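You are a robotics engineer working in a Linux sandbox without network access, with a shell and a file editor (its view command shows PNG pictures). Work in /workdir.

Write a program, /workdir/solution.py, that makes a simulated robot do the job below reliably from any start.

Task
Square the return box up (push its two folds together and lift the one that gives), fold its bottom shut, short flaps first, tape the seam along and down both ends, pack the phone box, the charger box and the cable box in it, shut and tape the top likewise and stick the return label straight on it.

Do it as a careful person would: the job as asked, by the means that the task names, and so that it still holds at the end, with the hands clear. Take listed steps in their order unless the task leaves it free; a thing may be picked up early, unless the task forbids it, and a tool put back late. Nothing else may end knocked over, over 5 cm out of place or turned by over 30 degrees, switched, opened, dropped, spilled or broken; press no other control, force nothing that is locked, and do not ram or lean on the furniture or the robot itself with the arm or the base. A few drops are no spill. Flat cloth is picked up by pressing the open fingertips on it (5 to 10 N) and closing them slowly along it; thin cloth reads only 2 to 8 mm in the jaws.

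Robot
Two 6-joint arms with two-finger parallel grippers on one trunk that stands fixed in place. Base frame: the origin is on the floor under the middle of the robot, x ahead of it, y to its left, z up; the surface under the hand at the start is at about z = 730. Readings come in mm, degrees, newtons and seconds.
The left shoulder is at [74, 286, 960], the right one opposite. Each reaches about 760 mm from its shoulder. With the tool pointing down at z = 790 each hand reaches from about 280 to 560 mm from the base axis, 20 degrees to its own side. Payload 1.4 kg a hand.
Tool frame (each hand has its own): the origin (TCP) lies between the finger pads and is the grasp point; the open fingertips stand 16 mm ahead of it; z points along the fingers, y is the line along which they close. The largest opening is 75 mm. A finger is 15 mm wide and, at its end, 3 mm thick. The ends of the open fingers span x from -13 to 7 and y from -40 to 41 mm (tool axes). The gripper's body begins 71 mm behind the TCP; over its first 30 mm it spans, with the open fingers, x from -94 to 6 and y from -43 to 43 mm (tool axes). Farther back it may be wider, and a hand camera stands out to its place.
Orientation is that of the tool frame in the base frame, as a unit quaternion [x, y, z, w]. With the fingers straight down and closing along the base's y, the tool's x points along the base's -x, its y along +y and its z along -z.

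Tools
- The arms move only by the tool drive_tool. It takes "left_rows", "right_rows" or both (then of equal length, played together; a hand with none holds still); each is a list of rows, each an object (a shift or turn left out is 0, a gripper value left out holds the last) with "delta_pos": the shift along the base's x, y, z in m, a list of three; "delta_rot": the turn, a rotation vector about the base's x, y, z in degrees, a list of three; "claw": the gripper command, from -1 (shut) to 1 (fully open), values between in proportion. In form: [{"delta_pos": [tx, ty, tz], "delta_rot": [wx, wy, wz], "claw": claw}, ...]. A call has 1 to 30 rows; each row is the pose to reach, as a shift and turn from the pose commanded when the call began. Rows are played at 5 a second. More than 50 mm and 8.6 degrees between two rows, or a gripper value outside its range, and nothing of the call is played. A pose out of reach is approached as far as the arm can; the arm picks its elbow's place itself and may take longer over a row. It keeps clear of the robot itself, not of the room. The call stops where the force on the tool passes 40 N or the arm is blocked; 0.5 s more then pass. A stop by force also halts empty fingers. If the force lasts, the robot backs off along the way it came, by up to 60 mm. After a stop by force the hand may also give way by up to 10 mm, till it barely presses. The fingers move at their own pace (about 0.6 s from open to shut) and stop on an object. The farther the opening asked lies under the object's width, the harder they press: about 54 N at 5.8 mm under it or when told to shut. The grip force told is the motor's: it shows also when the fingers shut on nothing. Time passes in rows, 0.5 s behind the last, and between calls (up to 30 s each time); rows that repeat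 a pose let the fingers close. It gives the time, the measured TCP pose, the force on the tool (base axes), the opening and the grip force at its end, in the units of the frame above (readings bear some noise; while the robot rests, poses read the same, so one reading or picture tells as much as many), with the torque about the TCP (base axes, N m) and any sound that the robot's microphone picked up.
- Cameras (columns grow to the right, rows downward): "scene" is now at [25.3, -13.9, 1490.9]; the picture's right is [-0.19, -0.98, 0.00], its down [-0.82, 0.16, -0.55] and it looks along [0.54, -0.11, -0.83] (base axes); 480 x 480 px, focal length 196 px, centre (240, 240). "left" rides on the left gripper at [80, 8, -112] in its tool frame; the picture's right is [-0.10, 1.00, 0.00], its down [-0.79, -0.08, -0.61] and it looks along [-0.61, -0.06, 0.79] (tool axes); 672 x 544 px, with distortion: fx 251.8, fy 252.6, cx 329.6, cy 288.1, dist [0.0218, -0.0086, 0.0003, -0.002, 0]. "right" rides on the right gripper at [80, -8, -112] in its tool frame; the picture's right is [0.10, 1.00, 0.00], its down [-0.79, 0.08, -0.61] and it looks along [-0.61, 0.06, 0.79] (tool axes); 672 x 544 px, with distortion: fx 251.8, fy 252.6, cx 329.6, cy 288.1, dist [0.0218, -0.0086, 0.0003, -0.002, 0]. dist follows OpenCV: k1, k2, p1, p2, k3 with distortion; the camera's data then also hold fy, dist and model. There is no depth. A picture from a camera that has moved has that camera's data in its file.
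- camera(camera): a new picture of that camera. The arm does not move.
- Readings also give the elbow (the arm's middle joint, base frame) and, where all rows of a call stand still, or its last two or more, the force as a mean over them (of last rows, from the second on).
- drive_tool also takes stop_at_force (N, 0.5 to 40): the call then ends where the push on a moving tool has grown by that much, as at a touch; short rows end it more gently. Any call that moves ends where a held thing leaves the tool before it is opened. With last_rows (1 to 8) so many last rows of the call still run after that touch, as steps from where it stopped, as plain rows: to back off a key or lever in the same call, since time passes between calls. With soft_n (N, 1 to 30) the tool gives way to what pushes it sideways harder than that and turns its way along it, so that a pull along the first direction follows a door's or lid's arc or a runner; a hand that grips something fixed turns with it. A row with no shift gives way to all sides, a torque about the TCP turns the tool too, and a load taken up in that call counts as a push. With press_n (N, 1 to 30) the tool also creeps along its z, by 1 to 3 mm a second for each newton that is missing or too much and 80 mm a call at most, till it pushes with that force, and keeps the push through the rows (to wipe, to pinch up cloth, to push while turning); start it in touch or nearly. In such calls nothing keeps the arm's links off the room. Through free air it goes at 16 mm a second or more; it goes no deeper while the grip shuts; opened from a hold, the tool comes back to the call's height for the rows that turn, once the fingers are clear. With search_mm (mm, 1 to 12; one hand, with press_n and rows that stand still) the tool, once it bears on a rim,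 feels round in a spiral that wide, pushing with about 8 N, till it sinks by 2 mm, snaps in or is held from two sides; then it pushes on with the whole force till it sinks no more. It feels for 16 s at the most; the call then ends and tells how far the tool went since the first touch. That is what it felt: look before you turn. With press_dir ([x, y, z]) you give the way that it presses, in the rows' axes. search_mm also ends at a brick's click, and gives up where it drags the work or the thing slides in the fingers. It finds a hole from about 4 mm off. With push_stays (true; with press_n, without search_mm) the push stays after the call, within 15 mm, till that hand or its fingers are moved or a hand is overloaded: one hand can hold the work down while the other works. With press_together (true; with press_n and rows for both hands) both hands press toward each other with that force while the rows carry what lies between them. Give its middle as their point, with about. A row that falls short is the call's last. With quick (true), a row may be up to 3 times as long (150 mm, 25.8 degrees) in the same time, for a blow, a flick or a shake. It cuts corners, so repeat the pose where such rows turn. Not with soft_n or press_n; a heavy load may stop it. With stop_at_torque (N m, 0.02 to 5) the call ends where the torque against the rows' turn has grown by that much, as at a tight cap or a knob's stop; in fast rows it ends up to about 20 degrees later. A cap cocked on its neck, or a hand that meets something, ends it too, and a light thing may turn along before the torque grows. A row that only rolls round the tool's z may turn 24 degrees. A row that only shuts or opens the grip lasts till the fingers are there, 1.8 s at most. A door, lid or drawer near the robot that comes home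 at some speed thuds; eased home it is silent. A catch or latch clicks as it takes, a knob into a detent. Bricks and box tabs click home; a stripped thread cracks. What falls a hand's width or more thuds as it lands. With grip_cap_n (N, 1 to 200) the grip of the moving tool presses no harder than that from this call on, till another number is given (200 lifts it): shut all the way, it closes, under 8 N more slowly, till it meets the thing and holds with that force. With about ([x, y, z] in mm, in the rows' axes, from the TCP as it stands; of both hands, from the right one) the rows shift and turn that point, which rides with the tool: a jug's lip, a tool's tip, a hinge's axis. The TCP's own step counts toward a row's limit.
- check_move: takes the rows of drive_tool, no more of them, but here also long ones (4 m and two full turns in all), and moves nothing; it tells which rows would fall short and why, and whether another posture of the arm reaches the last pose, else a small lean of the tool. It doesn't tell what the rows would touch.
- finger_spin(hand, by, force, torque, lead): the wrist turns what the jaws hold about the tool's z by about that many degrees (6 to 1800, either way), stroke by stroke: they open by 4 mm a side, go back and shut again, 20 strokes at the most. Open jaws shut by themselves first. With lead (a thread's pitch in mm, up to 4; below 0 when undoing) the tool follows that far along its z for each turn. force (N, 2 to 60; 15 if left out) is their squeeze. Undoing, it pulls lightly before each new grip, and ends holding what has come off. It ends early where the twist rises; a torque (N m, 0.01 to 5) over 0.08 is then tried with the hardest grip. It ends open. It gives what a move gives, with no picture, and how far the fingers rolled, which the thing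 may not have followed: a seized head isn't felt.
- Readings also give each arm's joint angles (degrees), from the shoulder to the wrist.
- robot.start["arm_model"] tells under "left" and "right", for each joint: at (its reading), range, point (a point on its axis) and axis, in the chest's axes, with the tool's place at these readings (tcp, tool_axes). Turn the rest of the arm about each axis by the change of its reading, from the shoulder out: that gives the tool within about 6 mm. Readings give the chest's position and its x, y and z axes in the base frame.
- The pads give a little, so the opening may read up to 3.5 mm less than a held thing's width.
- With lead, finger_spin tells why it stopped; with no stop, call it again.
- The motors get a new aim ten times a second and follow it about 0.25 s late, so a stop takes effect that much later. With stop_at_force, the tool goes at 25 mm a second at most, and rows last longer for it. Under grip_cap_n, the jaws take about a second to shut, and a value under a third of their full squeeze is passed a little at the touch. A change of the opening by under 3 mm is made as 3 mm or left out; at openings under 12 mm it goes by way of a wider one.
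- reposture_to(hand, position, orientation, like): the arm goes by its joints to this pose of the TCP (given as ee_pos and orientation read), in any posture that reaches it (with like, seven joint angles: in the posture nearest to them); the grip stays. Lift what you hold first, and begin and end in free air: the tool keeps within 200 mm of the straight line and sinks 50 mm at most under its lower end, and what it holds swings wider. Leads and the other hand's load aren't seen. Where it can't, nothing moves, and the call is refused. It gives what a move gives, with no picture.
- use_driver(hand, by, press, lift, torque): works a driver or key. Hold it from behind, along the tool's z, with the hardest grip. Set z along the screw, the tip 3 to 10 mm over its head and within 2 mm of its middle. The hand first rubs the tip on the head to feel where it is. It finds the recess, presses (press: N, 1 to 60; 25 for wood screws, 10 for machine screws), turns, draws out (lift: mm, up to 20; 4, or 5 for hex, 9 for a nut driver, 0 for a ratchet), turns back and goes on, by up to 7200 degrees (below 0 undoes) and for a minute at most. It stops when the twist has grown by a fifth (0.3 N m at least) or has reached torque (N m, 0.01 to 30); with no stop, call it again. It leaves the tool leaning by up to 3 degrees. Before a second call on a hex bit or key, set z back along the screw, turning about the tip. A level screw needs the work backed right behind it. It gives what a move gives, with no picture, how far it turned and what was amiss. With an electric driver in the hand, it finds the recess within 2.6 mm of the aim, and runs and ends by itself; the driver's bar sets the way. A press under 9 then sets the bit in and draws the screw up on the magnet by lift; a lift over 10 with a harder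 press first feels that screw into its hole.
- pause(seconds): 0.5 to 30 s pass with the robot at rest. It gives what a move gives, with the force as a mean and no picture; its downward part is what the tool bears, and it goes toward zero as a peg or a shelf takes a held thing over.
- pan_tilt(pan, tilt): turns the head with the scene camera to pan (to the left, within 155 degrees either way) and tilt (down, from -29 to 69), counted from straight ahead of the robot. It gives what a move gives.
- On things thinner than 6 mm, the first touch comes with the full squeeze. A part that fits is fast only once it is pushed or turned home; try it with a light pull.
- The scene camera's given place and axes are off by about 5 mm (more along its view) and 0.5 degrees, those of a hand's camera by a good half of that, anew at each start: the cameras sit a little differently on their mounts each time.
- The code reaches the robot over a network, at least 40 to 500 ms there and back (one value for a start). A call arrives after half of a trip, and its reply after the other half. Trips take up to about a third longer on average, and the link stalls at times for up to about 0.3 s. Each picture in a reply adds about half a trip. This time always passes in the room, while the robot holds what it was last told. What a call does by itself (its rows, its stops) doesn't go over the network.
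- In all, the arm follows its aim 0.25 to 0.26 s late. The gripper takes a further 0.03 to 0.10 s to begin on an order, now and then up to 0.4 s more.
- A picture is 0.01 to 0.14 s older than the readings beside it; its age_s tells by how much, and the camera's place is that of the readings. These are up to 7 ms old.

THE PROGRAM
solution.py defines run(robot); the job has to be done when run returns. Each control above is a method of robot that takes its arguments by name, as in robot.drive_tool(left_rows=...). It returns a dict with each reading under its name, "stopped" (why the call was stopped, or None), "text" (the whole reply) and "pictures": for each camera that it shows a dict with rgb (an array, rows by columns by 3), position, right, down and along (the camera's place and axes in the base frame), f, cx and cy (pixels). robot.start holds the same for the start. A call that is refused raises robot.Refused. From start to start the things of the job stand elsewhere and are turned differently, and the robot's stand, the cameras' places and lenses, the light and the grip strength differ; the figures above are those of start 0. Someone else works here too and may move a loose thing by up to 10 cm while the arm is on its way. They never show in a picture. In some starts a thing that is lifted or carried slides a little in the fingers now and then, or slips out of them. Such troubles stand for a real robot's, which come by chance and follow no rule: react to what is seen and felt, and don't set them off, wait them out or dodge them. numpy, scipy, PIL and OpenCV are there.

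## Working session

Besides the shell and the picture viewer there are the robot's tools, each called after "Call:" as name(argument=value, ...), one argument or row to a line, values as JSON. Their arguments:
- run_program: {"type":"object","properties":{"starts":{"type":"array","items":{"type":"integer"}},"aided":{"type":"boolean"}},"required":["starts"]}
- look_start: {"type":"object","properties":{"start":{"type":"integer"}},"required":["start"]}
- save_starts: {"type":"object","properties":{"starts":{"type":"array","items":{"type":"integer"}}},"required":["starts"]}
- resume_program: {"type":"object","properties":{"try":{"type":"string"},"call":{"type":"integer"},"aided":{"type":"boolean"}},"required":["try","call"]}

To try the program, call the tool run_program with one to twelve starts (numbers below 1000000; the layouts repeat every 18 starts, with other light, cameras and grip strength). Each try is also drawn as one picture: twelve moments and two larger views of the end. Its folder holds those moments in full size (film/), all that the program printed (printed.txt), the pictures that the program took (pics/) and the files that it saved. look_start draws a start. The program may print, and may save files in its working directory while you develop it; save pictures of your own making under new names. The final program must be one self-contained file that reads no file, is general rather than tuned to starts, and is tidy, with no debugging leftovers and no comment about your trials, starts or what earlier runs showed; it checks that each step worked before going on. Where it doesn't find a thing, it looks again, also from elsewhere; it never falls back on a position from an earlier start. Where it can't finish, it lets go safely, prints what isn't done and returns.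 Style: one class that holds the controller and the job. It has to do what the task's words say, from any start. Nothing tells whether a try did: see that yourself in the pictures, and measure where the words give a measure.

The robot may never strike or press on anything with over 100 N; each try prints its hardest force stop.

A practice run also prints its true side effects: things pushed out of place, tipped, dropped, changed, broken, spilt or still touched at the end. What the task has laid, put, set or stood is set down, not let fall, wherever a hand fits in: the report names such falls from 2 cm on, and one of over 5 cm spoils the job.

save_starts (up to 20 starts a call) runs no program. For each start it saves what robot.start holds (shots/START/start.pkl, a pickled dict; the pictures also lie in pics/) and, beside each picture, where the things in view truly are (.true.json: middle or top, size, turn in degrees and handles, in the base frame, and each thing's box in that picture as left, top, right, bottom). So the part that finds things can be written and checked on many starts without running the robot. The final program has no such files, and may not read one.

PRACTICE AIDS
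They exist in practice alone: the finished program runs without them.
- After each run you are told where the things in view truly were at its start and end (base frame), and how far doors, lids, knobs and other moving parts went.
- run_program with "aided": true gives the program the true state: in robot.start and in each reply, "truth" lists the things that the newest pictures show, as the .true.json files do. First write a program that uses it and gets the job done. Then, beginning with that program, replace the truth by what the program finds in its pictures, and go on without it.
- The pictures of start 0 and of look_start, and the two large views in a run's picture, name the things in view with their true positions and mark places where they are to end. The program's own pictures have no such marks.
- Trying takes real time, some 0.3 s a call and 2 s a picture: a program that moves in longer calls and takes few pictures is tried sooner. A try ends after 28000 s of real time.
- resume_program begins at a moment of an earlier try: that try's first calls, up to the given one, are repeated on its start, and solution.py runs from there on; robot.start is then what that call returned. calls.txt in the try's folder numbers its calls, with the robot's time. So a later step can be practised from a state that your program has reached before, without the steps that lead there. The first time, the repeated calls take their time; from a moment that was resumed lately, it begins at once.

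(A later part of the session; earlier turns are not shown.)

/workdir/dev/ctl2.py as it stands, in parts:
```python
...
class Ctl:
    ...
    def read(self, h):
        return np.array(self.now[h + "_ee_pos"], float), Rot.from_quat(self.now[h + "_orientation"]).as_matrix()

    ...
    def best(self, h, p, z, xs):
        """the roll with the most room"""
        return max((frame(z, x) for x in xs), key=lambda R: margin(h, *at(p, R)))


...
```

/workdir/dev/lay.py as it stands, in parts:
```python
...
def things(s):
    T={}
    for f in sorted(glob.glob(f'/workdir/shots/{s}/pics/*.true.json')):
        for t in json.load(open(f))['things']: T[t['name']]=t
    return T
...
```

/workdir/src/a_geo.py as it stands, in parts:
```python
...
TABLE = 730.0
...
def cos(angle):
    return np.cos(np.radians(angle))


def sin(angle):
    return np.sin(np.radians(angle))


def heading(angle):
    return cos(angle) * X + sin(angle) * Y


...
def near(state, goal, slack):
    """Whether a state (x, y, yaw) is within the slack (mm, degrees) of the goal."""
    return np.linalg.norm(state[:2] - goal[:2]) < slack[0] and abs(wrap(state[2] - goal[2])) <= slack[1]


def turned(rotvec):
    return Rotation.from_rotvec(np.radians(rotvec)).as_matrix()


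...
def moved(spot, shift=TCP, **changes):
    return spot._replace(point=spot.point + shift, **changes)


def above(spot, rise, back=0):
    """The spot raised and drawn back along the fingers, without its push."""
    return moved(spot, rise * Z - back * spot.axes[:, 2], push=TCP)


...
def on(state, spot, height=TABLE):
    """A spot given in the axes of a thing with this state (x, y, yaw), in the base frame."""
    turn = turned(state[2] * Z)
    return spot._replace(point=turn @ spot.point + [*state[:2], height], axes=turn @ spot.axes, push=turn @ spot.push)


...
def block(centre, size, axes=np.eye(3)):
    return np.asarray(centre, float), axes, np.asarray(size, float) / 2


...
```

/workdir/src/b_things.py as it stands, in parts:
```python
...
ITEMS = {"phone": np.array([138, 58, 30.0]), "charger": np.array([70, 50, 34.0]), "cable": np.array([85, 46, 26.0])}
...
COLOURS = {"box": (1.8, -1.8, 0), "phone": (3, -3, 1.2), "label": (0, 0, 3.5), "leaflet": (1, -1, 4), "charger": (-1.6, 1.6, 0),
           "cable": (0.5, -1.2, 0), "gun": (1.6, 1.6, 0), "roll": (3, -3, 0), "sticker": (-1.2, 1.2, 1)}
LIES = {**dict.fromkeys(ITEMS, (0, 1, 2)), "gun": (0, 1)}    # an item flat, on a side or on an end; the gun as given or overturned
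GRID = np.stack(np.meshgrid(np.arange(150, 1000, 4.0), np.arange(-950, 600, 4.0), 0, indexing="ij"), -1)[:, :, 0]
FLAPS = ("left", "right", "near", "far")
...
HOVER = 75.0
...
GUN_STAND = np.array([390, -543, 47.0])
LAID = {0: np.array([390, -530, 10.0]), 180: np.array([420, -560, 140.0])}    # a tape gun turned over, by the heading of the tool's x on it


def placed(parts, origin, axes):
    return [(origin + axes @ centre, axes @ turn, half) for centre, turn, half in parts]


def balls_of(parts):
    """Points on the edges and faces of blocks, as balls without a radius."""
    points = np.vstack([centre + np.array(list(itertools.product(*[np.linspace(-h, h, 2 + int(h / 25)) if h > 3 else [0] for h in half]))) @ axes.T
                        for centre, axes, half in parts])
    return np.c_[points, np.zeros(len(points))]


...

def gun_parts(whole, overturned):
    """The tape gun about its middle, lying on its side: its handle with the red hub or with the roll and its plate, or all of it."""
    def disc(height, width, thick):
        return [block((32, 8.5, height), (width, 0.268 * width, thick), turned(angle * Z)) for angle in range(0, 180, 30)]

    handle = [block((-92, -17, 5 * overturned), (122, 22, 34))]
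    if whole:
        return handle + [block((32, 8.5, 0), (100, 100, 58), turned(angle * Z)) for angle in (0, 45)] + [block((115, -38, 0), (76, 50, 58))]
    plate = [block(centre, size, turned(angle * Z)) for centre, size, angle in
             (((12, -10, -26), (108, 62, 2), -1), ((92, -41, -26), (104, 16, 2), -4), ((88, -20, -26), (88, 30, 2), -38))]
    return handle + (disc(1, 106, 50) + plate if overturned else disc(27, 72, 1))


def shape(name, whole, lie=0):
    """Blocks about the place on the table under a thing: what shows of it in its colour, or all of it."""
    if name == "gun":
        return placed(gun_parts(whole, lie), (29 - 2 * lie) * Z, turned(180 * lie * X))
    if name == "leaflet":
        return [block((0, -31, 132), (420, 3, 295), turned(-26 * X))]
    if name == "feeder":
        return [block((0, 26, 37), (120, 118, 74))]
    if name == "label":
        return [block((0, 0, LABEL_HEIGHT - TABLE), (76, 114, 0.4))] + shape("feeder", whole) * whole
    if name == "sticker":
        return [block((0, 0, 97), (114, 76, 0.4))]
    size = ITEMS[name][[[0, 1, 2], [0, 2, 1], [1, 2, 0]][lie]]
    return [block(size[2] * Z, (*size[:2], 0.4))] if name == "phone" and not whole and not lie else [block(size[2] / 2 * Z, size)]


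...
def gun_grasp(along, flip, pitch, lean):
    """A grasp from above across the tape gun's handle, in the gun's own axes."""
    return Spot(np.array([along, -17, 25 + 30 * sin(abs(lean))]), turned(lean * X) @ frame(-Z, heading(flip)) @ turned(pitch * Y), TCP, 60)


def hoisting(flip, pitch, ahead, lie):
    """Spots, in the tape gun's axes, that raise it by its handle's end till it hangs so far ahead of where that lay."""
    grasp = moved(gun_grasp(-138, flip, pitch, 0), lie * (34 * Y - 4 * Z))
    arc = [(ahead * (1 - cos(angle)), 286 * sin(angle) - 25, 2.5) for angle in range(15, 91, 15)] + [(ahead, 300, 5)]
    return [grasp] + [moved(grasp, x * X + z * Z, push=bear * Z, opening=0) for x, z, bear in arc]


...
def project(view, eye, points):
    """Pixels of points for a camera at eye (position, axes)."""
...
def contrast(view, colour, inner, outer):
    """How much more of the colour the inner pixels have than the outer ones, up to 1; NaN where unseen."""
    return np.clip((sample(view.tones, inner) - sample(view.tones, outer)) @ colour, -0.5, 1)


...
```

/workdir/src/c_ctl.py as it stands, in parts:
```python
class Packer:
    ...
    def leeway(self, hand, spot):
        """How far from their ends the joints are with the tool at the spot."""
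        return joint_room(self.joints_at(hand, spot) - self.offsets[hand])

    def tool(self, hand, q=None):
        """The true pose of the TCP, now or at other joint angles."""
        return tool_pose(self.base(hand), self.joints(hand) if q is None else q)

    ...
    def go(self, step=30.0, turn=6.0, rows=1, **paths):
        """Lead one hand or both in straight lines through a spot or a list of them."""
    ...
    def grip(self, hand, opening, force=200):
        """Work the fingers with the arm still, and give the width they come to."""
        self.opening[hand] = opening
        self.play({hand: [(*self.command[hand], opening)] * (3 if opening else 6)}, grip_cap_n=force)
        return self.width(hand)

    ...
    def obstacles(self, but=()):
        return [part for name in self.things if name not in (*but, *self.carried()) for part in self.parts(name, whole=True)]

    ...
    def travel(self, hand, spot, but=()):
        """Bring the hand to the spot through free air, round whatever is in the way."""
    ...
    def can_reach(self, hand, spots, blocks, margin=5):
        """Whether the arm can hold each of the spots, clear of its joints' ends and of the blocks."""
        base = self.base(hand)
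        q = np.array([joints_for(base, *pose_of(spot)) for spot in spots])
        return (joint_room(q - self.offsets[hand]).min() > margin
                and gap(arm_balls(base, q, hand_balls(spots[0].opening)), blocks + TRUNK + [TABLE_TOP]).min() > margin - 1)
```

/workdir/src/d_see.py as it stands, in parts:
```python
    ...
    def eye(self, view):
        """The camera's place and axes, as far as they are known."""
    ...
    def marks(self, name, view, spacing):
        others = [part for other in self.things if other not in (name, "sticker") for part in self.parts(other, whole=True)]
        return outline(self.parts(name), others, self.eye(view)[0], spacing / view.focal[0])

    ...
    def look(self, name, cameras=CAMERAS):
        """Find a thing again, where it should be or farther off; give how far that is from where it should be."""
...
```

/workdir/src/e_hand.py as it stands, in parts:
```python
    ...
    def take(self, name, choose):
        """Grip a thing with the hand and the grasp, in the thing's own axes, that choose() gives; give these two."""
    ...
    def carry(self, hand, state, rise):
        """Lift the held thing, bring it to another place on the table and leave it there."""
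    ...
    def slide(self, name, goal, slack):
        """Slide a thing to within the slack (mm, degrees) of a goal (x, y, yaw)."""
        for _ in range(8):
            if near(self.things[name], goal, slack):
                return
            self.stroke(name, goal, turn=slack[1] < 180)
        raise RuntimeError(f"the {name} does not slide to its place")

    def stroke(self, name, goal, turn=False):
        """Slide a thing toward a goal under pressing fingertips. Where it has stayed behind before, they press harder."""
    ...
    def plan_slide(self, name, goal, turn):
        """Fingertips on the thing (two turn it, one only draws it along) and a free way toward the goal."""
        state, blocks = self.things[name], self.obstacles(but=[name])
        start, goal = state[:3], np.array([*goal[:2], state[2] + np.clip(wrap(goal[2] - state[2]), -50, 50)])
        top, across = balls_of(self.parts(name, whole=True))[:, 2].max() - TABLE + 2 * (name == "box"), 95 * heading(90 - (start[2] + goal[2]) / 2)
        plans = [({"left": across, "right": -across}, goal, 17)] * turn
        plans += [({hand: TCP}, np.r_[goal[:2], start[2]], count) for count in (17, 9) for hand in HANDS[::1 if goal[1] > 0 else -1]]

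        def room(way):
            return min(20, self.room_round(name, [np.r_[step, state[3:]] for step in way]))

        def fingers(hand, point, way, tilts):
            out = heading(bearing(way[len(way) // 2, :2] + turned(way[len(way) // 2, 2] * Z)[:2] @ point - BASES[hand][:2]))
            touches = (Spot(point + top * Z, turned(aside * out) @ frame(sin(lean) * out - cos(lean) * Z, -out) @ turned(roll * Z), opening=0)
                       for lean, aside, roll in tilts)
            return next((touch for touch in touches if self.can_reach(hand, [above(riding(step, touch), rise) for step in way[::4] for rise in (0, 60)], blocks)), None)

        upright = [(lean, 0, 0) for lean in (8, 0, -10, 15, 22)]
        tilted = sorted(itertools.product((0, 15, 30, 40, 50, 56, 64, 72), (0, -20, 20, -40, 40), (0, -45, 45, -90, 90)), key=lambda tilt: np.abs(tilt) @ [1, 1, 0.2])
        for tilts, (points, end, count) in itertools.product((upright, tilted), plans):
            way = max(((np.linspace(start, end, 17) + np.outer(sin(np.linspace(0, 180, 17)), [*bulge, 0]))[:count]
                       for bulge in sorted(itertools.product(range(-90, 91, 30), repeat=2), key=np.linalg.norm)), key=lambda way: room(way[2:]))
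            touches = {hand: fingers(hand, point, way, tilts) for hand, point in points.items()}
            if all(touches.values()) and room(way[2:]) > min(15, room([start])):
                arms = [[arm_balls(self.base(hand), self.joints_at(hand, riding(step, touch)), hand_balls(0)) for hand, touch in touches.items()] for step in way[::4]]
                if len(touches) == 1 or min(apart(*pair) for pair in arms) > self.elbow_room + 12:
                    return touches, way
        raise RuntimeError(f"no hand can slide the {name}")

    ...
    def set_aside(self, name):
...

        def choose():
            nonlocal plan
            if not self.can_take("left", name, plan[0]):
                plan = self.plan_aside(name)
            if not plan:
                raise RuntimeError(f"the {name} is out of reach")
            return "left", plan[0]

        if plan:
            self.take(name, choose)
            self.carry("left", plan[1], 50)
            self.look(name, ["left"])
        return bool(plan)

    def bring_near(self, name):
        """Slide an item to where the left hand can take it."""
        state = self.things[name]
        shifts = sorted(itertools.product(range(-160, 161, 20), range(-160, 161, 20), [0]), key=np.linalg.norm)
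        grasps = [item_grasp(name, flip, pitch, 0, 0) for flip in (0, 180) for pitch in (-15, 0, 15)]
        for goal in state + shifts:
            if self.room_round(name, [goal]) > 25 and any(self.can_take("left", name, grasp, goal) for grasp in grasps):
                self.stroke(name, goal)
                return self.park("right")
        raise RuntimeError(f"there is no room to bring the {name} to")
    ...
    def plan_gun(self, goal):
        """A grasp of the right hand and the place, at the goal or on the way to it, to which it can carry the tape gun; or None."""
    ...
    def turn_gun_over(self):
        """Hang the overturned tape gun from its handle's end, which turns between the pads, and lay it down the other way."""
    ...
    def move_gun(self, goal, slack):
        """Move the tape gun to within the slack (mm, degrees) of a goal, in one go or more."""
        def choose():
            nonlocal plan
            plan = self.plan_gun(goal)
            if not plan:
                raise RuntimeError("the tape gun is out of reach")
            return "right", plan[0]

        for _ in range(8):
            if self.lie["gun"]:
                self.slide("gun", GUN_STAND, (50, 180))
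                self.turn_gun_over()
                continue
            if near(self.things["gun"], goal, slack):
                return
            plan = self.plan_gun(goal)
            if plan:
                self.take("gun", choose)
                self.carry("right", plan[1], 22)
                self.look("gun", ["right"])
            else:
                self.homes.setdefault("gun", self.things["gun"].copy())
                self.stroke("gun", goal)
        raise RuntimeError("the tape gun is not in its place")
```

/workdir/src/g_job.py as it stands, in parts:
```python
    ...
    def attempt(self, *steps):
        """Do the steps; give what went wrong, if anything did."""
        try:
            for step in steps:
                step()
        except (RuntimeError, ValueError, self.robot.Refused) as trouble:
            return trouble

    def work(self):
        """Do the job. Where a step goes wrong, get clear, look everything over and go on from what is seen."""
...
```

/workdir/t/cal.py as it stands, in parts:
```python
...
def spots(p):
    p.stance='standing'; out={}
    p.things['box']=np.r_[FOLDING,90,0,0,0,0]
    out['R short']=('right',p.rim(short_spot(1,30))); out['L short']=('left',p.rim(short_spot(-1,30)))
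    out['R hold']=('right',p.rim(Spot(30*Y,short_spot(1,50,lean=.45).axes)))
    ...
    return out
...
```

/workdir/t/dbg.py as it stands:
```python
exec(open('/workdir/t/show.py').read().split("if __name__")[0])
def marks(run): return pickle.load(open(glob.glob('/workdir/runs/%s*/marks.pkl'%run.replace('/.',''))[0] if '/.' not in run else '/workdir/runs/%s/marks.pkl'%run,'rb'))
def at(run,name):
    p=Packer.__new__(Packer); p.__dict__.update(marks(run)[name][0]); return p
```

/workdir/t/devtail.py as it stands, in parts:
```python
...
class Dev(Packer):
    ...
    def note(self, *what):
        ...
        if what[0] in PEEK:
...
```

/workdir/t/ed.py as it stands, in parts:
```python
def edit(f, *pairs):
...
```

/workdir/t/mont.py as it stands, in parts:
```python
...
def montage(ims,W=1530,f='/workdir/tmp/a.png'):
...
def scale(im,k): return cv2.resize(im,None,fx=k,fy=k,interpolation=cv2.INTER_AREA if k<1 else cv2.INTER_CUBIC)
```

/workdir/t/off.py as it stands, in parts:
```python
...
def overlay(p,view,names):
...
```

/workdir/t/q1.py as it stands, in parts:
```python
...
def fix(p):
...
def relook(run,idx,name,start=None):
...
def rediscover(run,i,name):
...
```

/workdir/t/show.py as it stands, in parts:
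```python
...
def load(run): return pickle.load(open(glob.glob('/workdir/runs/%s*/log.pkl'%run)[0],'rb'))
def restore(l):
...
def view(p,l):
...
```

```bash
cd /workdir/t; cat > q2.py <<'EOF'
exec(open('/workdir/t/dbg.py').read())
p=at('113_start120/.','seal1'); p.__dict__.setdefault('lie',Counter()); p.lie['gun']=0
def hoisting(flip, pitch, ahead, lie, top=-40):
    def spot(angle,rise=0):
        grasp=gun_grasp(-138, flip, pitch+(top-pitch)*angle/90, 0)
        return moved(grasp, lie * (34 * Y - 4 * Z)+ahead * (1 - cos(angle))*X+max(0,286*sin(angle)-25+rise)*Z)
    return [spot(a) for a in range(0,91,15)]+[spot(90,40)]
def reachable(state, spots): return p.can_reach("right", [on(state, spot) for spot in (*spots, above(spots[0], HOVER))], p.obstacles(but=["gun"]))
for flip,yaws in ((180,(0,10,20,30,47)),(0,(105,120,135,150))):
    for yaw in yaws:
        for pitch in (0,-20,-40):
            st=np.r_[GUN_STAND[:2],yaw]; d=hoisting(flip,pitch,310,0); print(flip,yaw,pitch,[round(float(p.leeway('right',on(st,s)))) for s in d],reachable(st,d))
for yaw in range(-180,180,15):
    out=''
    for d in ((0,0),(45,0),(-45,0),(0,45),(0,-45)):
        st=np.array([GUN_STAND[0]+d[0],GUN_STAND[1]+d[1],yaw*1.])
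        out+='%-20s'%','.join(map(str,next(((pitch,top,ahead,flip) for top,pitch, ahead,flip in itertools.product((-40,-20,-55,0,20),(0, -15, 15, -30, 30), (0, 100, 200, 290, -100),(0,180)) if reachable(st,hoisting(flip,pitch,ahead,1,top))),'-')))
    print('%4d'%yaw,out)
EOF
python3 q2.py
```

```text
180 0 0 [59, 56, 45, 38, 33, 31, 16, -99] False
180 0 -20 [45, 47, 56, 47, 42, 37, 16, -99] False
180 0 -40 [36, 39, 47, 58, 50, 43, 16, -99] False
180 10 0 [58, 53, 42, 34, 29, 28, 20, -99] False
180 10 -20 [50, 51, 50, 41, 36, 33, 20, -99] False
180 10 -40 [43, 45, 51, 49, 43, 38, 20, -99] False
180 20 0 [47, 46, 38, 29, 24, 23, 23, -99] False
180 20 -20 [39, 39, 42, 34, 29, 27, 23, -99] False
180 20 -40 [30, 32, 38, 39, 35, 32, 23, -99] False
180 30 0 [37, 36, 34, 24, 18, 17, 22, -99] False
180 30 -20 [29, 29, 32, 26, 22, 21, 22, -99] False
180 30 -40 [18, 20, 26, 28, 25, 24, 22, -99] False
180 47 0 [21, 20, 21, 14, 7, 7, 14, -2] False
180 47 -20 [12, 12, 14, 12, 7, 8, 14, -2] False
180 47 -40 [0, 2, 6, 7, 7, 9, 14, -2] False
0 105 0 [-99, -99, 27, 32, 34, 31, 22, 13] False
0 105 -20 [42, 50, 50, 46, 41, 33, 22, 13] True
0 105 -40 [66, 66, 64, 60, 49, 36, 22, 13] True
0 120 0 [-99, -99, 27, 35, 39, 39, 34, 25] False
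0 120 -20 [38, 47, 52, 51, 48, 43, 34, 25] True
0 120 -40 [67, 73, 73, 67, 57, 46, 34, 25] True
0 135 0 [-99, -99, 27, 37, 43, 44, 41, 33] False
0 135 -20 [37, 47, 54, 54, 52, 48, 41, 33] True
0 135 -40 [67, 75, 76, 69, 62, 52, 41, 33] True
0 150 0 [-99, -99, 28, 38, 43, 45, 41, 33] False
0 150 -20 [39, 49, 55, 55, 53, 49, 41, 33] True
0 150 -40 [68, 76, 74, 68, 61, 53, 41, 33] True
-180 -30,-40,0,0         -30,-40,100,0       -30,-40,0,0         -30,-40,0,0         -30,-40,100,0       
-165 -30,-40,0,0         -30,-40,100,0       0,-40,0,0           -30,-40,0,0         -30,-40,100,0       
-150 0,-40,0,0           -30,-55,0,0         0,-40,0,0           0,-40,0,0           -30,-55,0,0         
-135 0,-55,0,0           0,-55,0,0           0,-40,0,0           0,-40,0,0           0,-55,-100,0        
-120 0,-55,290,180       -                   0,-40,290,180       0,-40,-100,0        0,-55,290,180       
-105 0,-40,200,180       0,-55,200,180       0,-40,100,180       -30,-55,-100,0      0,-40,200,180       
 -90 0,-40,100,180       0,-40,100,180       0,-40,0,180         -30,20,100,0        0,-40,0,180         
 -75 0,-40,0,180         0,-40,0,180         0,-40,0,180         0,-40,0,180         0,-40,0,180         
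 -60 0,-40,0,180         0,-40,0,180         0,-40,0,180         0,-40,0,180         0,-40,0,180         
 -45 0,-40,0,180         0,-40,0,180         0,-40,0,180         0,-40,0,180         0,-40,0,180         
 -30 0,-40,0,180         0,-40,0,180         -                   0,-40,0,180         0,-40,0,180         
 -15 0,-40,0,180         0,-40,0,180         0,-40,0,180         -                   0,-40,0,180         
   0 0,-40,0,180         0,-40,0,180         0,-40,0,180         0,-40,0,180         0,-40,0,180         
  15 0,-40,0,180         0,-40,0,180         0,-40,100,180       0,-40,0,180         0,-40,100,180       
  30 0,-40,200,180       0,-40,100,180       0,-40,200,180       0,-40,100,180       0,-40,200,180       
  45 0,-40,290,180       0,-55,200,180       0,-40,290,180       0,-40,200,180       0,-55,290,180       
  60 0,-40,0,0           0,-55,0,0           0,-40,0,0           0,-40,0,0           0,-40,0,0           
  75 0,-40,0,0           0,-40,0,0           0,-40,0,0           0,-40,0,0           -30,-40,0,0         
  90 0,-40,0,0           -30,-40,0,0         0,-40,0,0           0,-40,0,0           -30,-40,0,0         
 105 -30,-40,0,0         -30,-40,100,0       0,-40,0,0           0,-40,0,0           -30,-40,0,0         
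 120 -30,-40,0,0         -30,-40,100,0       -30,-40,0,0         -30,-40,0,0         -30,-40,100,0       
 135 -30,-40,0,0         -30,-40,100,0       -30,-40,0,0         -30,-40,0,0         -30,-40,100,0       
 150 -30,-40,0,0         -30,-40,100,0       -30,-40,0,0         -30,-40,0,0         -30,-40,100,0       
 165 -30,-40,0,0         -30,-40,100,0       -30,-40,0,0         -30,-40,0,0         -30,-40,100,0       
```

```bash
cd /workdir; cat > t/e1.py <<'EOF'
from ed import edit
edit('src/b_things.py',
('''def hoisting(flip, pitch, ahead, lie):
    """Spots, in the tape gun's axes, that raise it by its handle's end till it hangs so far ahead of where that lay."""
    grasp = moved(gun_grasp(-138, flip, pitch, 0), lie * (34 * Y - 4 * Z))
    arc = [(ahead * (1 - cos(angle)), 286 * sin(angle) - 25, 2.5) for angle in range(15, 91, 15)] + [(ahead, 300, 5)]
    return [grasp] + [moved(grasp, x * X + z * Z, push=bear * Z, opening=0) for x, z, bear in arc]
''','''def hoisting(flip, pitches, ahead, lie):
    """Spots, in the tape gun's axes, that raise it by its handle's end till it hangs so far ahead of where that lay."""
    arc = [(0, 0, 0)] + [(angle, 286 * sin(angle) - 25, 2.5) for angle in range(15, 91, 15)] + [(90, 300, 5)]
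    return [moved(gun_grasp(-138, flip, np.interp(angle, (0, 90), pitches), 0), ahead * (1 - cos(angle)) * X + rise * Z + lie * (34 * Y - 4 * Z), push=bear * Z)
            for angle, rise, bear in arc]
'''),
('''LAID = {0: np.array([390, -530, 10.0]), 180: np.array([420, -560, 140.0])}    # a tape gun turned over, by the heading of the tool's x on it
''',''))
edit('src/e_hand.py',
('''        def reachable(state, spots):
            return self.can_reach("right", [on(state, spot) for spot in (*spots, above(spots[0], HOVER))], self.obstacles(but=["gun"]))

        def choose():
            nonlocal up, down, goal
            for pitch, ahead, flip in itertools.product((0, -12, 12, -24, 24, -36, -48), (0, 100, 200, 290, -100), (0, 180)):
                up, down, goal = hoisting(flip, pitch, ahead, 1), hoisting(180 - flip, -45, 310, 0), LAID[flip]
                if reachable(self.things["gun"], up):
                    return "right", up[0]
            raise RuntimeError("the overturned tape gun is out of reach")

        up = down = goal = None
        self.take("gun", choose)
        state = self.things["gun"] = self.held["right"].source
        self.held["right"] = None
        self.grip("right", 0, 14)
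        self.go(step=15, right=[on(state, spot) for spot in up[1:]])
        self.note("hung")
        self.travel("right", on(goal, down[-1]), but=["gun"])
        self.note("hung")
        self.go(step=12, right=[on(goal, spot)._replace(opening=0) for spot in down[::-1]])
        self.note("down")
        self.things["gun"], self.lie["gun"] = goal.copy(), 0
        self.grip("right", down[0].opening)
''','''        def choose():
            nonlocal flip, up
            for top, pitch, ahead, flip in itertools.product((-40, -55, -20, 20), (0, -15, -30), (0, 100, 200, 290, -100), (0, 180)):
                up = hoisting(flip, (pitch, top), ahead, 1)
                if self.can_reach("right", [on(self.things["gun"], spot) for spot in (*up, above(up[0], HOVER))], self.obstacles(but=["gun"])):
                    return "right", up[0]
            raise RuntimeError("the overturned tape gun is out of reach")

        flip = up = None
        self.take("gun", choose)
        self.things["gun"], self.held["right"] = self.held["right"].source, None
        goal = np.array([*GUN_STAND[:2], 135 if flip else 15])
        down = [on(goal, spot._replace(opening=0)) for spot in hoisting(180 - flip, (-25, -50), 310, 0)[::-1]]
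        self.grip("right", 0, 14)
        self.go(step=15, right=[on(self.things["gun"], spot._replace(opening=0)) for spot in up[1:]])
        self.note("hung")
        self.travel("right", down[0], but=["gun"])
        self.note("hung")
        self.go(step=12, right=down)
        self.note("down")
        self.things["gun"], self.lie["gun"] = goal, 0
        self.grip("right", 60)
'''))
EOF
PYTHONPATH=t python3 t/e1.py; cat > t/s2.py <<'EOF'


RESUME, LOUD, RETRY, PEEK, STOP = ("113_start120", "seal1"), True, 3, ("hung", "down"), "lay_down0"
def script(p):
    p.attempt(p.review)
    p.work()
EOF
./mk s2; cd t; cat > q2.py <<'EOF'
exec(open('/workdir/t/dbg.py').read())
p=at('113_start120/.','seal1'); p.__dict__.setdefault('lie',Counter())
for flip in (0,180):
    goal = np.array([*GUN_STAND[:2], 135 if flip else 15]); d=[on(goal,s) for s in hoisting(180 - flip, (-25, -50), 310, 0)]
    print([round(float(p.leeway('right',s))) for s in d],p.can_reach('right',d,p.obstacles(but=['gun'])))
p.lie['gun']=1; p.things['gun']=np.array([604,-400,106.]); t,w=p.plan_slide('gun',GUN_STAND,False); print(t,w[[0,8,-1]])
EOF
python3 q2.py
```

```text
2029 solution.py
[43, 43, 47, 43, 41, 43, 44, 31] True
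[48, 58, 67, 66, 60, 49, 40, 42] True
{'right': Spot(point=array([ 0.,  0., 56.]), axes=array([[-0.86,  0.37,  0.35],
       [ 0.34,  0.93, -0.14],
       [-0.37, -0.  , -0.93]]), at=array([-3.,  0., 16.]), opening=0, push=array([0., 0., 0.]))} [[ 604.  -400.   106. ]
 [ 497.  -471.5  106. ]
 [ 390.  -543.   106. ]]
```

Call:
resume_program(
  try="113_start120",
  call=289,
  aided=true,
)

```text
start 120: the program ran to its end; ended at 876 s after 103 calls; force stops 0; side effects: none; picture: runs/114_start120/film.png
truly, at the start (base frame, mm): phone box middle [406.0, 109.0, 745.0], turned 163.0 degrees; return box inside top [492.0, -236.0, 803.0], turned -103.0 degrees; charger box middle [324.0, -121.0, 747.0], turned 32.0 degrees; cable box middle [449.0, -18.0, 743.0], turned 35.0 degrees; return label middle [642.0, 12.0, 805.0], turned -65.0 degrees; return box back bottom flap middle [420.0, -363.0, 741.0], turned to 0.0 degrees (shut 90.0, open 0.0); return box front bottom flap middle [451.0, -227.0, 732.0], turned to 0.0 degrees (shut 90.0, open 0.0); return box left bottom flap middle [460.0, -203.0, 738.0], turned to 0.0 degrees (shut 90.0, open 0.0); return box right bottom flap middle [418.0, -388.0, 734.0], turned to -0.0 degrees (shut 90.0, open 0.0); return box back wall middle [499.0, -381.0, 741.0], turned to 178.0 degrees (shut 90.0, open 0.0); return box left wall middle [536.0, -220.0, 738.0], turned to 2.0 degrees (shut 90.0, open 0.0); return box left top flap middle [611.0, -237.0, 738.0], turned to 0.0 degrees (shut 90.0, open 0.0); return box back top flap middle [579.0, -399.0, 741.0], turned to 0.0 degrees (shut 90.0, open 0.0); return box front top flap middle [610.0, -263.0, 732.0], turned to 0.0 degrees (shut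 90.0, open 0.0); label feeder middle [666.0, 23.0, 767.0], turned -65.0 degrees; box leaflet middle [769.0, -293.0, 863.0], turned -89.0 degrees
truly, at the end (base frame, mm): return box middle [376.0, -203.0, 846.0], turned -49.0 degrees; phone box middle [331.0, 207.0, 745.0], turned 179.0 degrees; return box inside top [430.0, -155.0, 886.0], turned -49.0 degrees; charger box middle [463.0, 209.0, 747.0], turned -90.0 degrees; cable box middle [553.0, 224.0, 743.0], turned -90.0 degrees; return label middle [642.0, 12.0, 805.0], turned -65.0 degrees; red tape gun middle [534.0, -526.0, 779.0], turned -112.0 degrees; stock box middle [850.0, -775.0, 755.0], turned -87.0 degrees; box leaflet middle [769.0, -293.0, 863.0], turned -89.0 degrees; return box right top flap middle [494.0, -228.0, 769.0], turned to -0.0 degrees (shut 90.0, open 0.0); return box right bottom flap middle [471.0, -201.0, 891.0], turned to 86.0 degrees (shut 90.0, open 0.0); return box front top flap middle [376.0, -202.0, 765.0], turned to 0.9 degrees (shut 90.0, open 0.0); return box front bottom flap middle [393.0, -188.0, 920.0], turned to 39.1 degrees (shut 90.0, open 0.0)
truly, parts that move: return box back bottom flap turns from 90 (shut) to 0 (open) degrees: 0 at the start, -28 to 75.8 on the way, 41.3 at the end; return box front bottom flap turns from 90 (shut) to 0 (open) degrees: 0 at the start, -0.7 to 74.7 on the way, 39.1 at the end; return box left bottom flap turns from 90 (shut) to 0 (open) degrees: 0 at the start, 0 to 117.3 on the way, 85.7 at the end; return box right bottom flap turns from 90 (shut) to 0 (open) degrees: -0 at the start, -0 to 106.3 on the way, 86 at the end; return box back wall turns from 90 (shut) to 0 (open) degrees: 178 at the start, 45 to 178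 on the way, 90.3 at the end; return box left wall turns from 90 (shut) to 0 (open) degrees: 2 at the start, 2 to 135 on the way, 89.7 at the end; return box left top flap turns from 90 (shut) to 0 (open) degrees: 0 at the start, 0 to 0 on the way, 0 at the end; return box back top flap turns from 90 (shut) to 0 (open) degrees: 0 at the start, -1.4 to 0.8 on the way, 0.7 at the end
0 0 577 -462 105; 0.27 0 592 -504 116; 0.76 1 605 -395 106; l[2 -2 -3] w51.5 r[-2 -1 -3] w22.1
   review 0.91 s 90 86 86 39 43; 0.88 s 90 86 86 39 43; l[0 2 0] w51.5 r[0 0 1] w22.1
@ seal0 299
look#4 gun  602 -397 106 | err -2 3 -1 | exp 3 2 1 | 0.63 198
   slid [ 0.7  8.8 -0. ] l[0 0 -3] w51.5 r[6 -6 6] w0.0
   slid [ 1.2  7.5 -0. ] l[0 0 -3] w51.5 r[11 -12 6] w0.0
   slid [ 0.8  6.7 -0. ] l[0 0 -3] w51.5 r[16 -17 6] w0.0
look#6 gun  399 -549 104 | err 0 2 -2 | exp -9 6 3 | 0.59 223
look#8 gun  391 -547 105 | err -8 4 0 | exp 8 -2 -2 | 0.84 55
   hung l[0 0 -1] w51.5 r[1 -2 9] w22.1
solution.py:1956: RuntimeWarning: Mean of empty slice
  return np.r_[np.nanmean([E(sides[0]) + u / 2, E(sides[2]) + w / 2], 0)[:2], bearing(u), wrap(bearing(w) - bearing(u)), [F(s) for s in sides]]
peek#9 truth ? ? ? ? ? ? ? ? mine 430 -154 -50 90 86 86 39 43
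  ! 328 drive_tool [('stopped', 'stopped in row 16 (right hand): the held thing left the tool; the commanded pose is now the measured one')]
TROUBLE 330 RuntimeError('stopped in row 16 (right hand): the held thing left the tool; the commanded pose is now the measured one') ['turn_gun_over:1252', 'travel:683', 'go:565', 'play:594']
   review gun 0.40 1 391 -547 105; 0.37 0 552 -427 88; 0.43 1 547 -612 117; l[0 0 -1] w73.6 r[-2 2 -1] w22.1
   review 0.91 s 90 84 83 39 43; 0.89 s 90 85 83 39 43; l[-1 0 0] w73.6 r[0 0 2] w22.1
@ seal1 346
look#16 gun FAIL 547 -612 117 | err 11 -89 -132 | exp 0 0 0 | 0.13 149
TROUBLE 351 RuntimeError('the gun is not where it should be') ['slide:1087', 'stroke:1100', 'look:1976', 'look:1015']
   review gun 0.40 1 547 -612 117; 0.35 0 562 -433 78; 0.40 1 546 -609 117; l[2 -1 0] w73.6 r[1 1 -2] w22.1
   review 0.90 s 90 84 86 39 43; 0.87 s 90 84 86 39 43; l[0 1 1] w73.6 r[0 0 2] w22.1
@ seal2 367
look#22 gun FAIL 547 -612 117 | err 11 -89 -132 | exp 0 0 0 | 0.12 147
TROUBLE 372 RuntimeError('the gun is not where it should be') ['slide:1087', 'stroke:1100', 'look:1976', 'look:1015']
   review gun 0.40 1 547 -612 117; 0.38 0 552 -427 88; 0.48 1 549 -611 116; l[0 1 0] w73.6 r[-1 2 -1] w22.1
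   review 0.90 s 90 84 83 39 43; 0.87 s 90 85 83 39 43; l[-1 2 1] w73.6 r[0 1 3] w22.1
@ seal3 387
look#28 gun FAIL 549 -611 116 | err 13 -88 -132 | exp 0 0 0 | 0.11 151
TROUBLE 392 RuntimeError('the gun is not where it should be') ['slide:1087', 'stroke:1100', 'look:1976', 'look:1015']
ERR 392 KeyboardInterrupt() [('script', 2029), ('work', 1806), ('attempt', 2006)]
end 392 t875 cpu 37 pics 30 15:11:06 15:28:06
```

```bash
cd /workdir/t; cat > q3.py <<'EOF'
exec(open('/workdir/t/q1.py').read().split('if 1:')[0])
L=load('114_start120'); ims=[]
for i in (8,9,10,11,12,15,17):
    p=fix(restore(L[i])); v=view(p,L[i]); im=np.clip(v.rgb*1.5,0,255).astype(np.uint8)
    if v.camera=='scene': im=cv2.resize(im[100:340,240:480],(480,480),interpolation=cv2.INTER_CUBIC)
    else: im=cv2.resize(im,(593,480))
    cv2.putText(im,str(i),(5,25),0,.8,(255,255,0),2); ims.append(cv2.copyMakeBorder(im,0,0,0,593-im.shape[1],0))
montage([scale(i,.8) for i in ims])
EOF
python3 q3.py; sed -n 318,331p ../runs/114_start120/calls.txt | cut -c1-260
```

```text
318 714.5 s pause
319 714.9 s camera
320 717.1 s drive_tool
321 719.6 s drive_tool
322 721.8 s drive_tool
323 727.3 s drive_tool
324 728.8 s pause
325 729.2 s camera
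326 729.8 s camera
327 730.5 s camera
328 736.0 s drive_tool
329 737.2 s reposture_to
330 738.3 s reposture_to
331 739.4 s reposture_to
```

View /workdir/tmp/a.png

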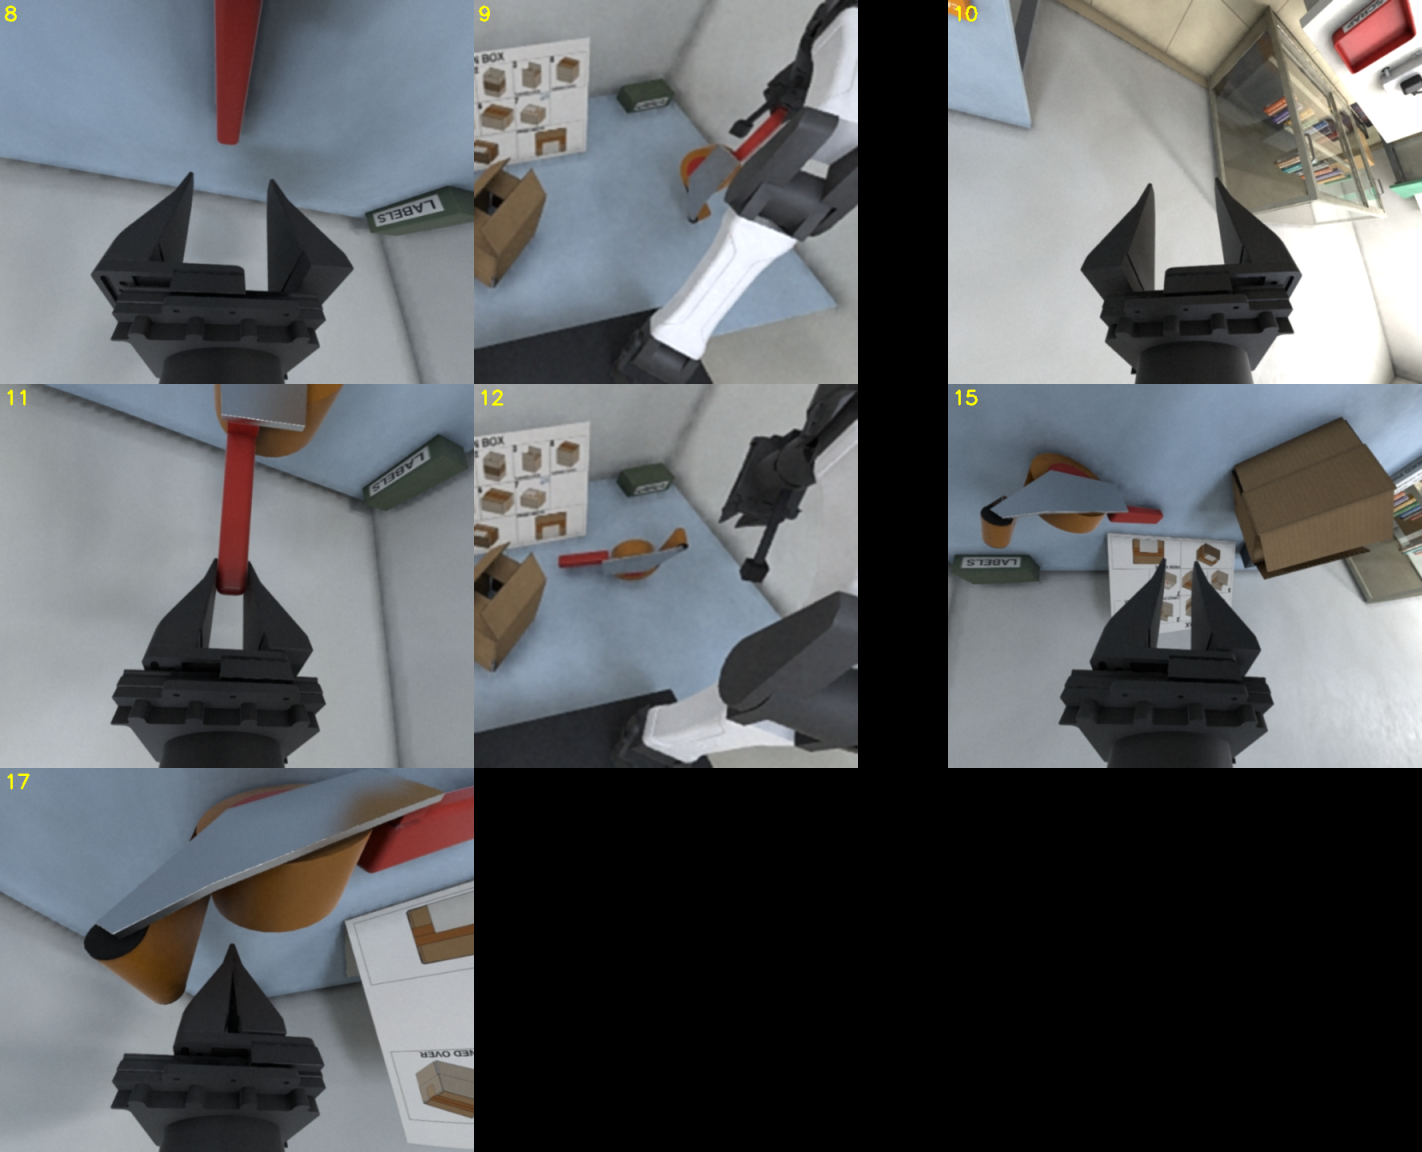

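```bash
cd /workdir; cat > t/e1.py <<'EOF'
from ed import edit
edit('src/b_things.py',
('''LIES = {**dict.fromkeys(ITEMS, (0, 1, 2)), "gun": (0, 1)}    # an item flat, on a side or on an end; the gun as given or overturned
''','''LIES = {**dict.fromkeys(ITEMS, (0, 1, 2)), "gun": (0, 1, 2, 3)}    # an item flat, on a side or on an end; the gun as below
# The tape gun as given, overturned, on its back or on its roller: where its middle is, its roll and its pitch.
GUN_LIES = ((29 * Z, 0, 0), (27 * Z, 180, 0), (49 * Z - 33 * X, -90, -21), (45 * Z - 31 * X, 90, 6.5))
'''),
('''def gun_parts(whole, overturned):''','''def gun_parts(whole, lie):'''),
('5 * overturned','5 * (lie == 1)'),
('''    return handle + (disc(1, 106, 50) + plate if overturned else disc(27, 72, 1))''',
'''    return handle + (disc(1, 106, 50) + plate + [block((138, -48, 0), (24, 24, 50))] if lie else disc(27, 72, 1))'''),
('''        return placed(gun_parts(whole, lie), (29 - 2 * lie) * Z, turned(180 * lie * X))
''','''        middle, roll, pitch = GUN_LIES[lie]
        return placed(gun_parts(whole, lie), middle, turned(roll * X) @ turned(pitch * Z))
'''))
edit('src/e_hand.py',
('''        top, across = balls_of(self.parts(name, whole=True))[:, 2].max() - TABLE + 2 * (name == "box"), 95 * heading(90 - (start[2] + goal[2]) / 2)
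''','''        top, across = balls_of(self.parts(name, whole=True))[:, 2].max() - TABLE + 2 * (name == "box"), 95 * heading(90 - (start[2] + goal[2]) / 2)
        top = 108 if name == "gun" and self.lie[name] > 1 else top
'''),
('''            if self.lie["gun"]:
                self.slide("gun", GUN_STAND, (50, 180))
                self.turn_gun_over()
                continue
            if near(self.things["gun"], goal, slack):
                return
            plan = self.plan_gun(goal)
            if plan:
                self.take("gun", choose)
                self.carry("right", plan[1], 22)
                self.look("gun", ["right"])
            else:
                self.homes.setdefault("gun", self.things["gun"].copy())
                self.stroke("gun", goal)
''','''            state, lie = self.things["gun"], self.lie["gun"]
            if not lie and near(state, goal, slack):
                return
            self.homes.setdefault("gun", state.copy()) if False else None
            plan = not lie and self.plan_gun(goal)
            if plan:
                self.take("gun", choose)
                self.carry("right", plan[1], 22)
                self.look("gun", ["right"])
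            elif lie > 1:
                self.stroke("gun", state + 65 * heading(state[2] + GUN_LIES[lie][1]))
            elif lie and near(state, GUN_STAND, (50, 180)):
                self.turn_gun_over()
            else:
                self.homes.setdefault("gun", state.copy())
                self.stroke("gun", GUN_STAND if lie else goal)
'''),
('''            self.homes.setdefault("gun", state.copy()) if False else None
''',''),
('''        for _ in range(8):
            state, lie''','''        for _ in range(10):
            state, lie'''),
('''        self.note("hung")
        self.travel("right", down[0], but=["gun"])
        self.note("hung")
''','''        self.grip("right", 0)
        self.note("hung")
        self.travel("right", down[0], but=["gun"])
        self.grip("right", 0, 14)
        self.note("hung")
'''))
EOF
PYTHONPATH=t python3 t/e1.py; ./mk s2; cd t; cat > q3.py <<'EOF'
exec(open('/workdir/t/q1.py').read().split('if 1:')[0])
L=load('114_start120'); ims=[]
p=fix(restore(L[9])); V=[view(p,L[9])]; p.now=L[11]['state']['now']; V.append(view(p,L[11]))
pos,ax=p.tool('right'); print(pos,ax)
st=p.things['gun']; best=[]
for ang in range(30,110,5):
    R=turned(st[2]*Z)@turned(ang*Y)@turned(180*X)
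    parts=placed(gun_parts(False,1),pos-R@np.array([-138,-17,5]),R)
    P=p.parts; p.parts=lambda n,whole=False,state=None: parts if n=='gun' else P(n,whole,state)
    sc=0
    for v in V:
        m=p.marks('gun',v,5); i,o=(project(v,p.eye(v),m.points+s*6*m.out) for s in (-1,1)); sc+=np.nanmean(contrast(v,COLOURS['roll'],i,o))
    del p.parts; best.append((ang,round(float(sc),2)))
print(best)
for a in (('114_start120',[16,17],'gun',[500,-520,-100]),('114_start120',[13,14,15],'gun',[480,-500,-60])):
    p,V=relook(*a); ims+=[scale(overlay(p,v,['gun']),.7) for v in V if v.camera!='left']
rediscover('114_start120',12,'gun'); rediscover('113_start120',57,'gun'); rediscover('113_start113',77,'gun')
montage(ims)
EOF
python3 q3.py
```

```text
2036 solution.py
[ 410.68 -686.63 1059.44] [[-0.2   0.97  0.17]
 [ 0.73  0.26 -0.64]
 [-0.66 -0.   -0.75]]
[(30, 0.48), (35, 0.47), (40, 0.48), (45, 0.53), (50, 0.65), (55, 0.68), (60, 0.76), (65, 0.79), (70, 0.79), (75, 0.91), (80, 1.35), (85, 1.41), (90, 1.07), (95, 0.94), (100, 0.73), (105, 0.52)]
114_start120 [16, 17] gun ['1:0.13', '1:0.11', '0:0.23', '2:0.40', '3:0.25', 'FAIL'] 1 [ 500. -520. -100.] truth [ 536. -523. -112.] 2.0s
114_start120 [13, 14, 15] gun ['1:0.13', '1:0.36', '0:0.20', '2:0.64'] 2 [ 520. -563. -110.] truth [0] 1.5s
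114_start120 12 gun [(0, np.float64(0.5), np.float64(0.37), [552.0, -427.0, 88.0]), (1, np.float64(0.5), np.float64(0.24), [592.0, -592.0, 95.0]), (2, np.float64(0.78), np.float64(0.29), [515.0, -551.0, -91.0]), (3, np.float64(0.79), np.float64(0.32), [563.0, -564.0, -100.0])]
113_start120 57 gun [(0, np.float64(0.39)), (1, np.float64(0.59), np.float64(0.81), [604.0, -394.0, 106.0]), (2, np.float64(0.44)), (3, np.float64(0.51), np.float64(0.18), [597.0, -459.0, -71.0])]
113_start113 77 gun [(0, np.float64(0.81), np.float64(0.87), [395.0, -541.0, 47.0]), (1, np.float64(0.68), np.float64(0.51), [394.0, -544.0, 68.0]), (2, np.float64(0.67), np.float64(0.17), [386.0, -457.0, 49.0]), (3, np.float64(0.7), np.float64(0.32), [426.0, -545.0, 53.0])]
```

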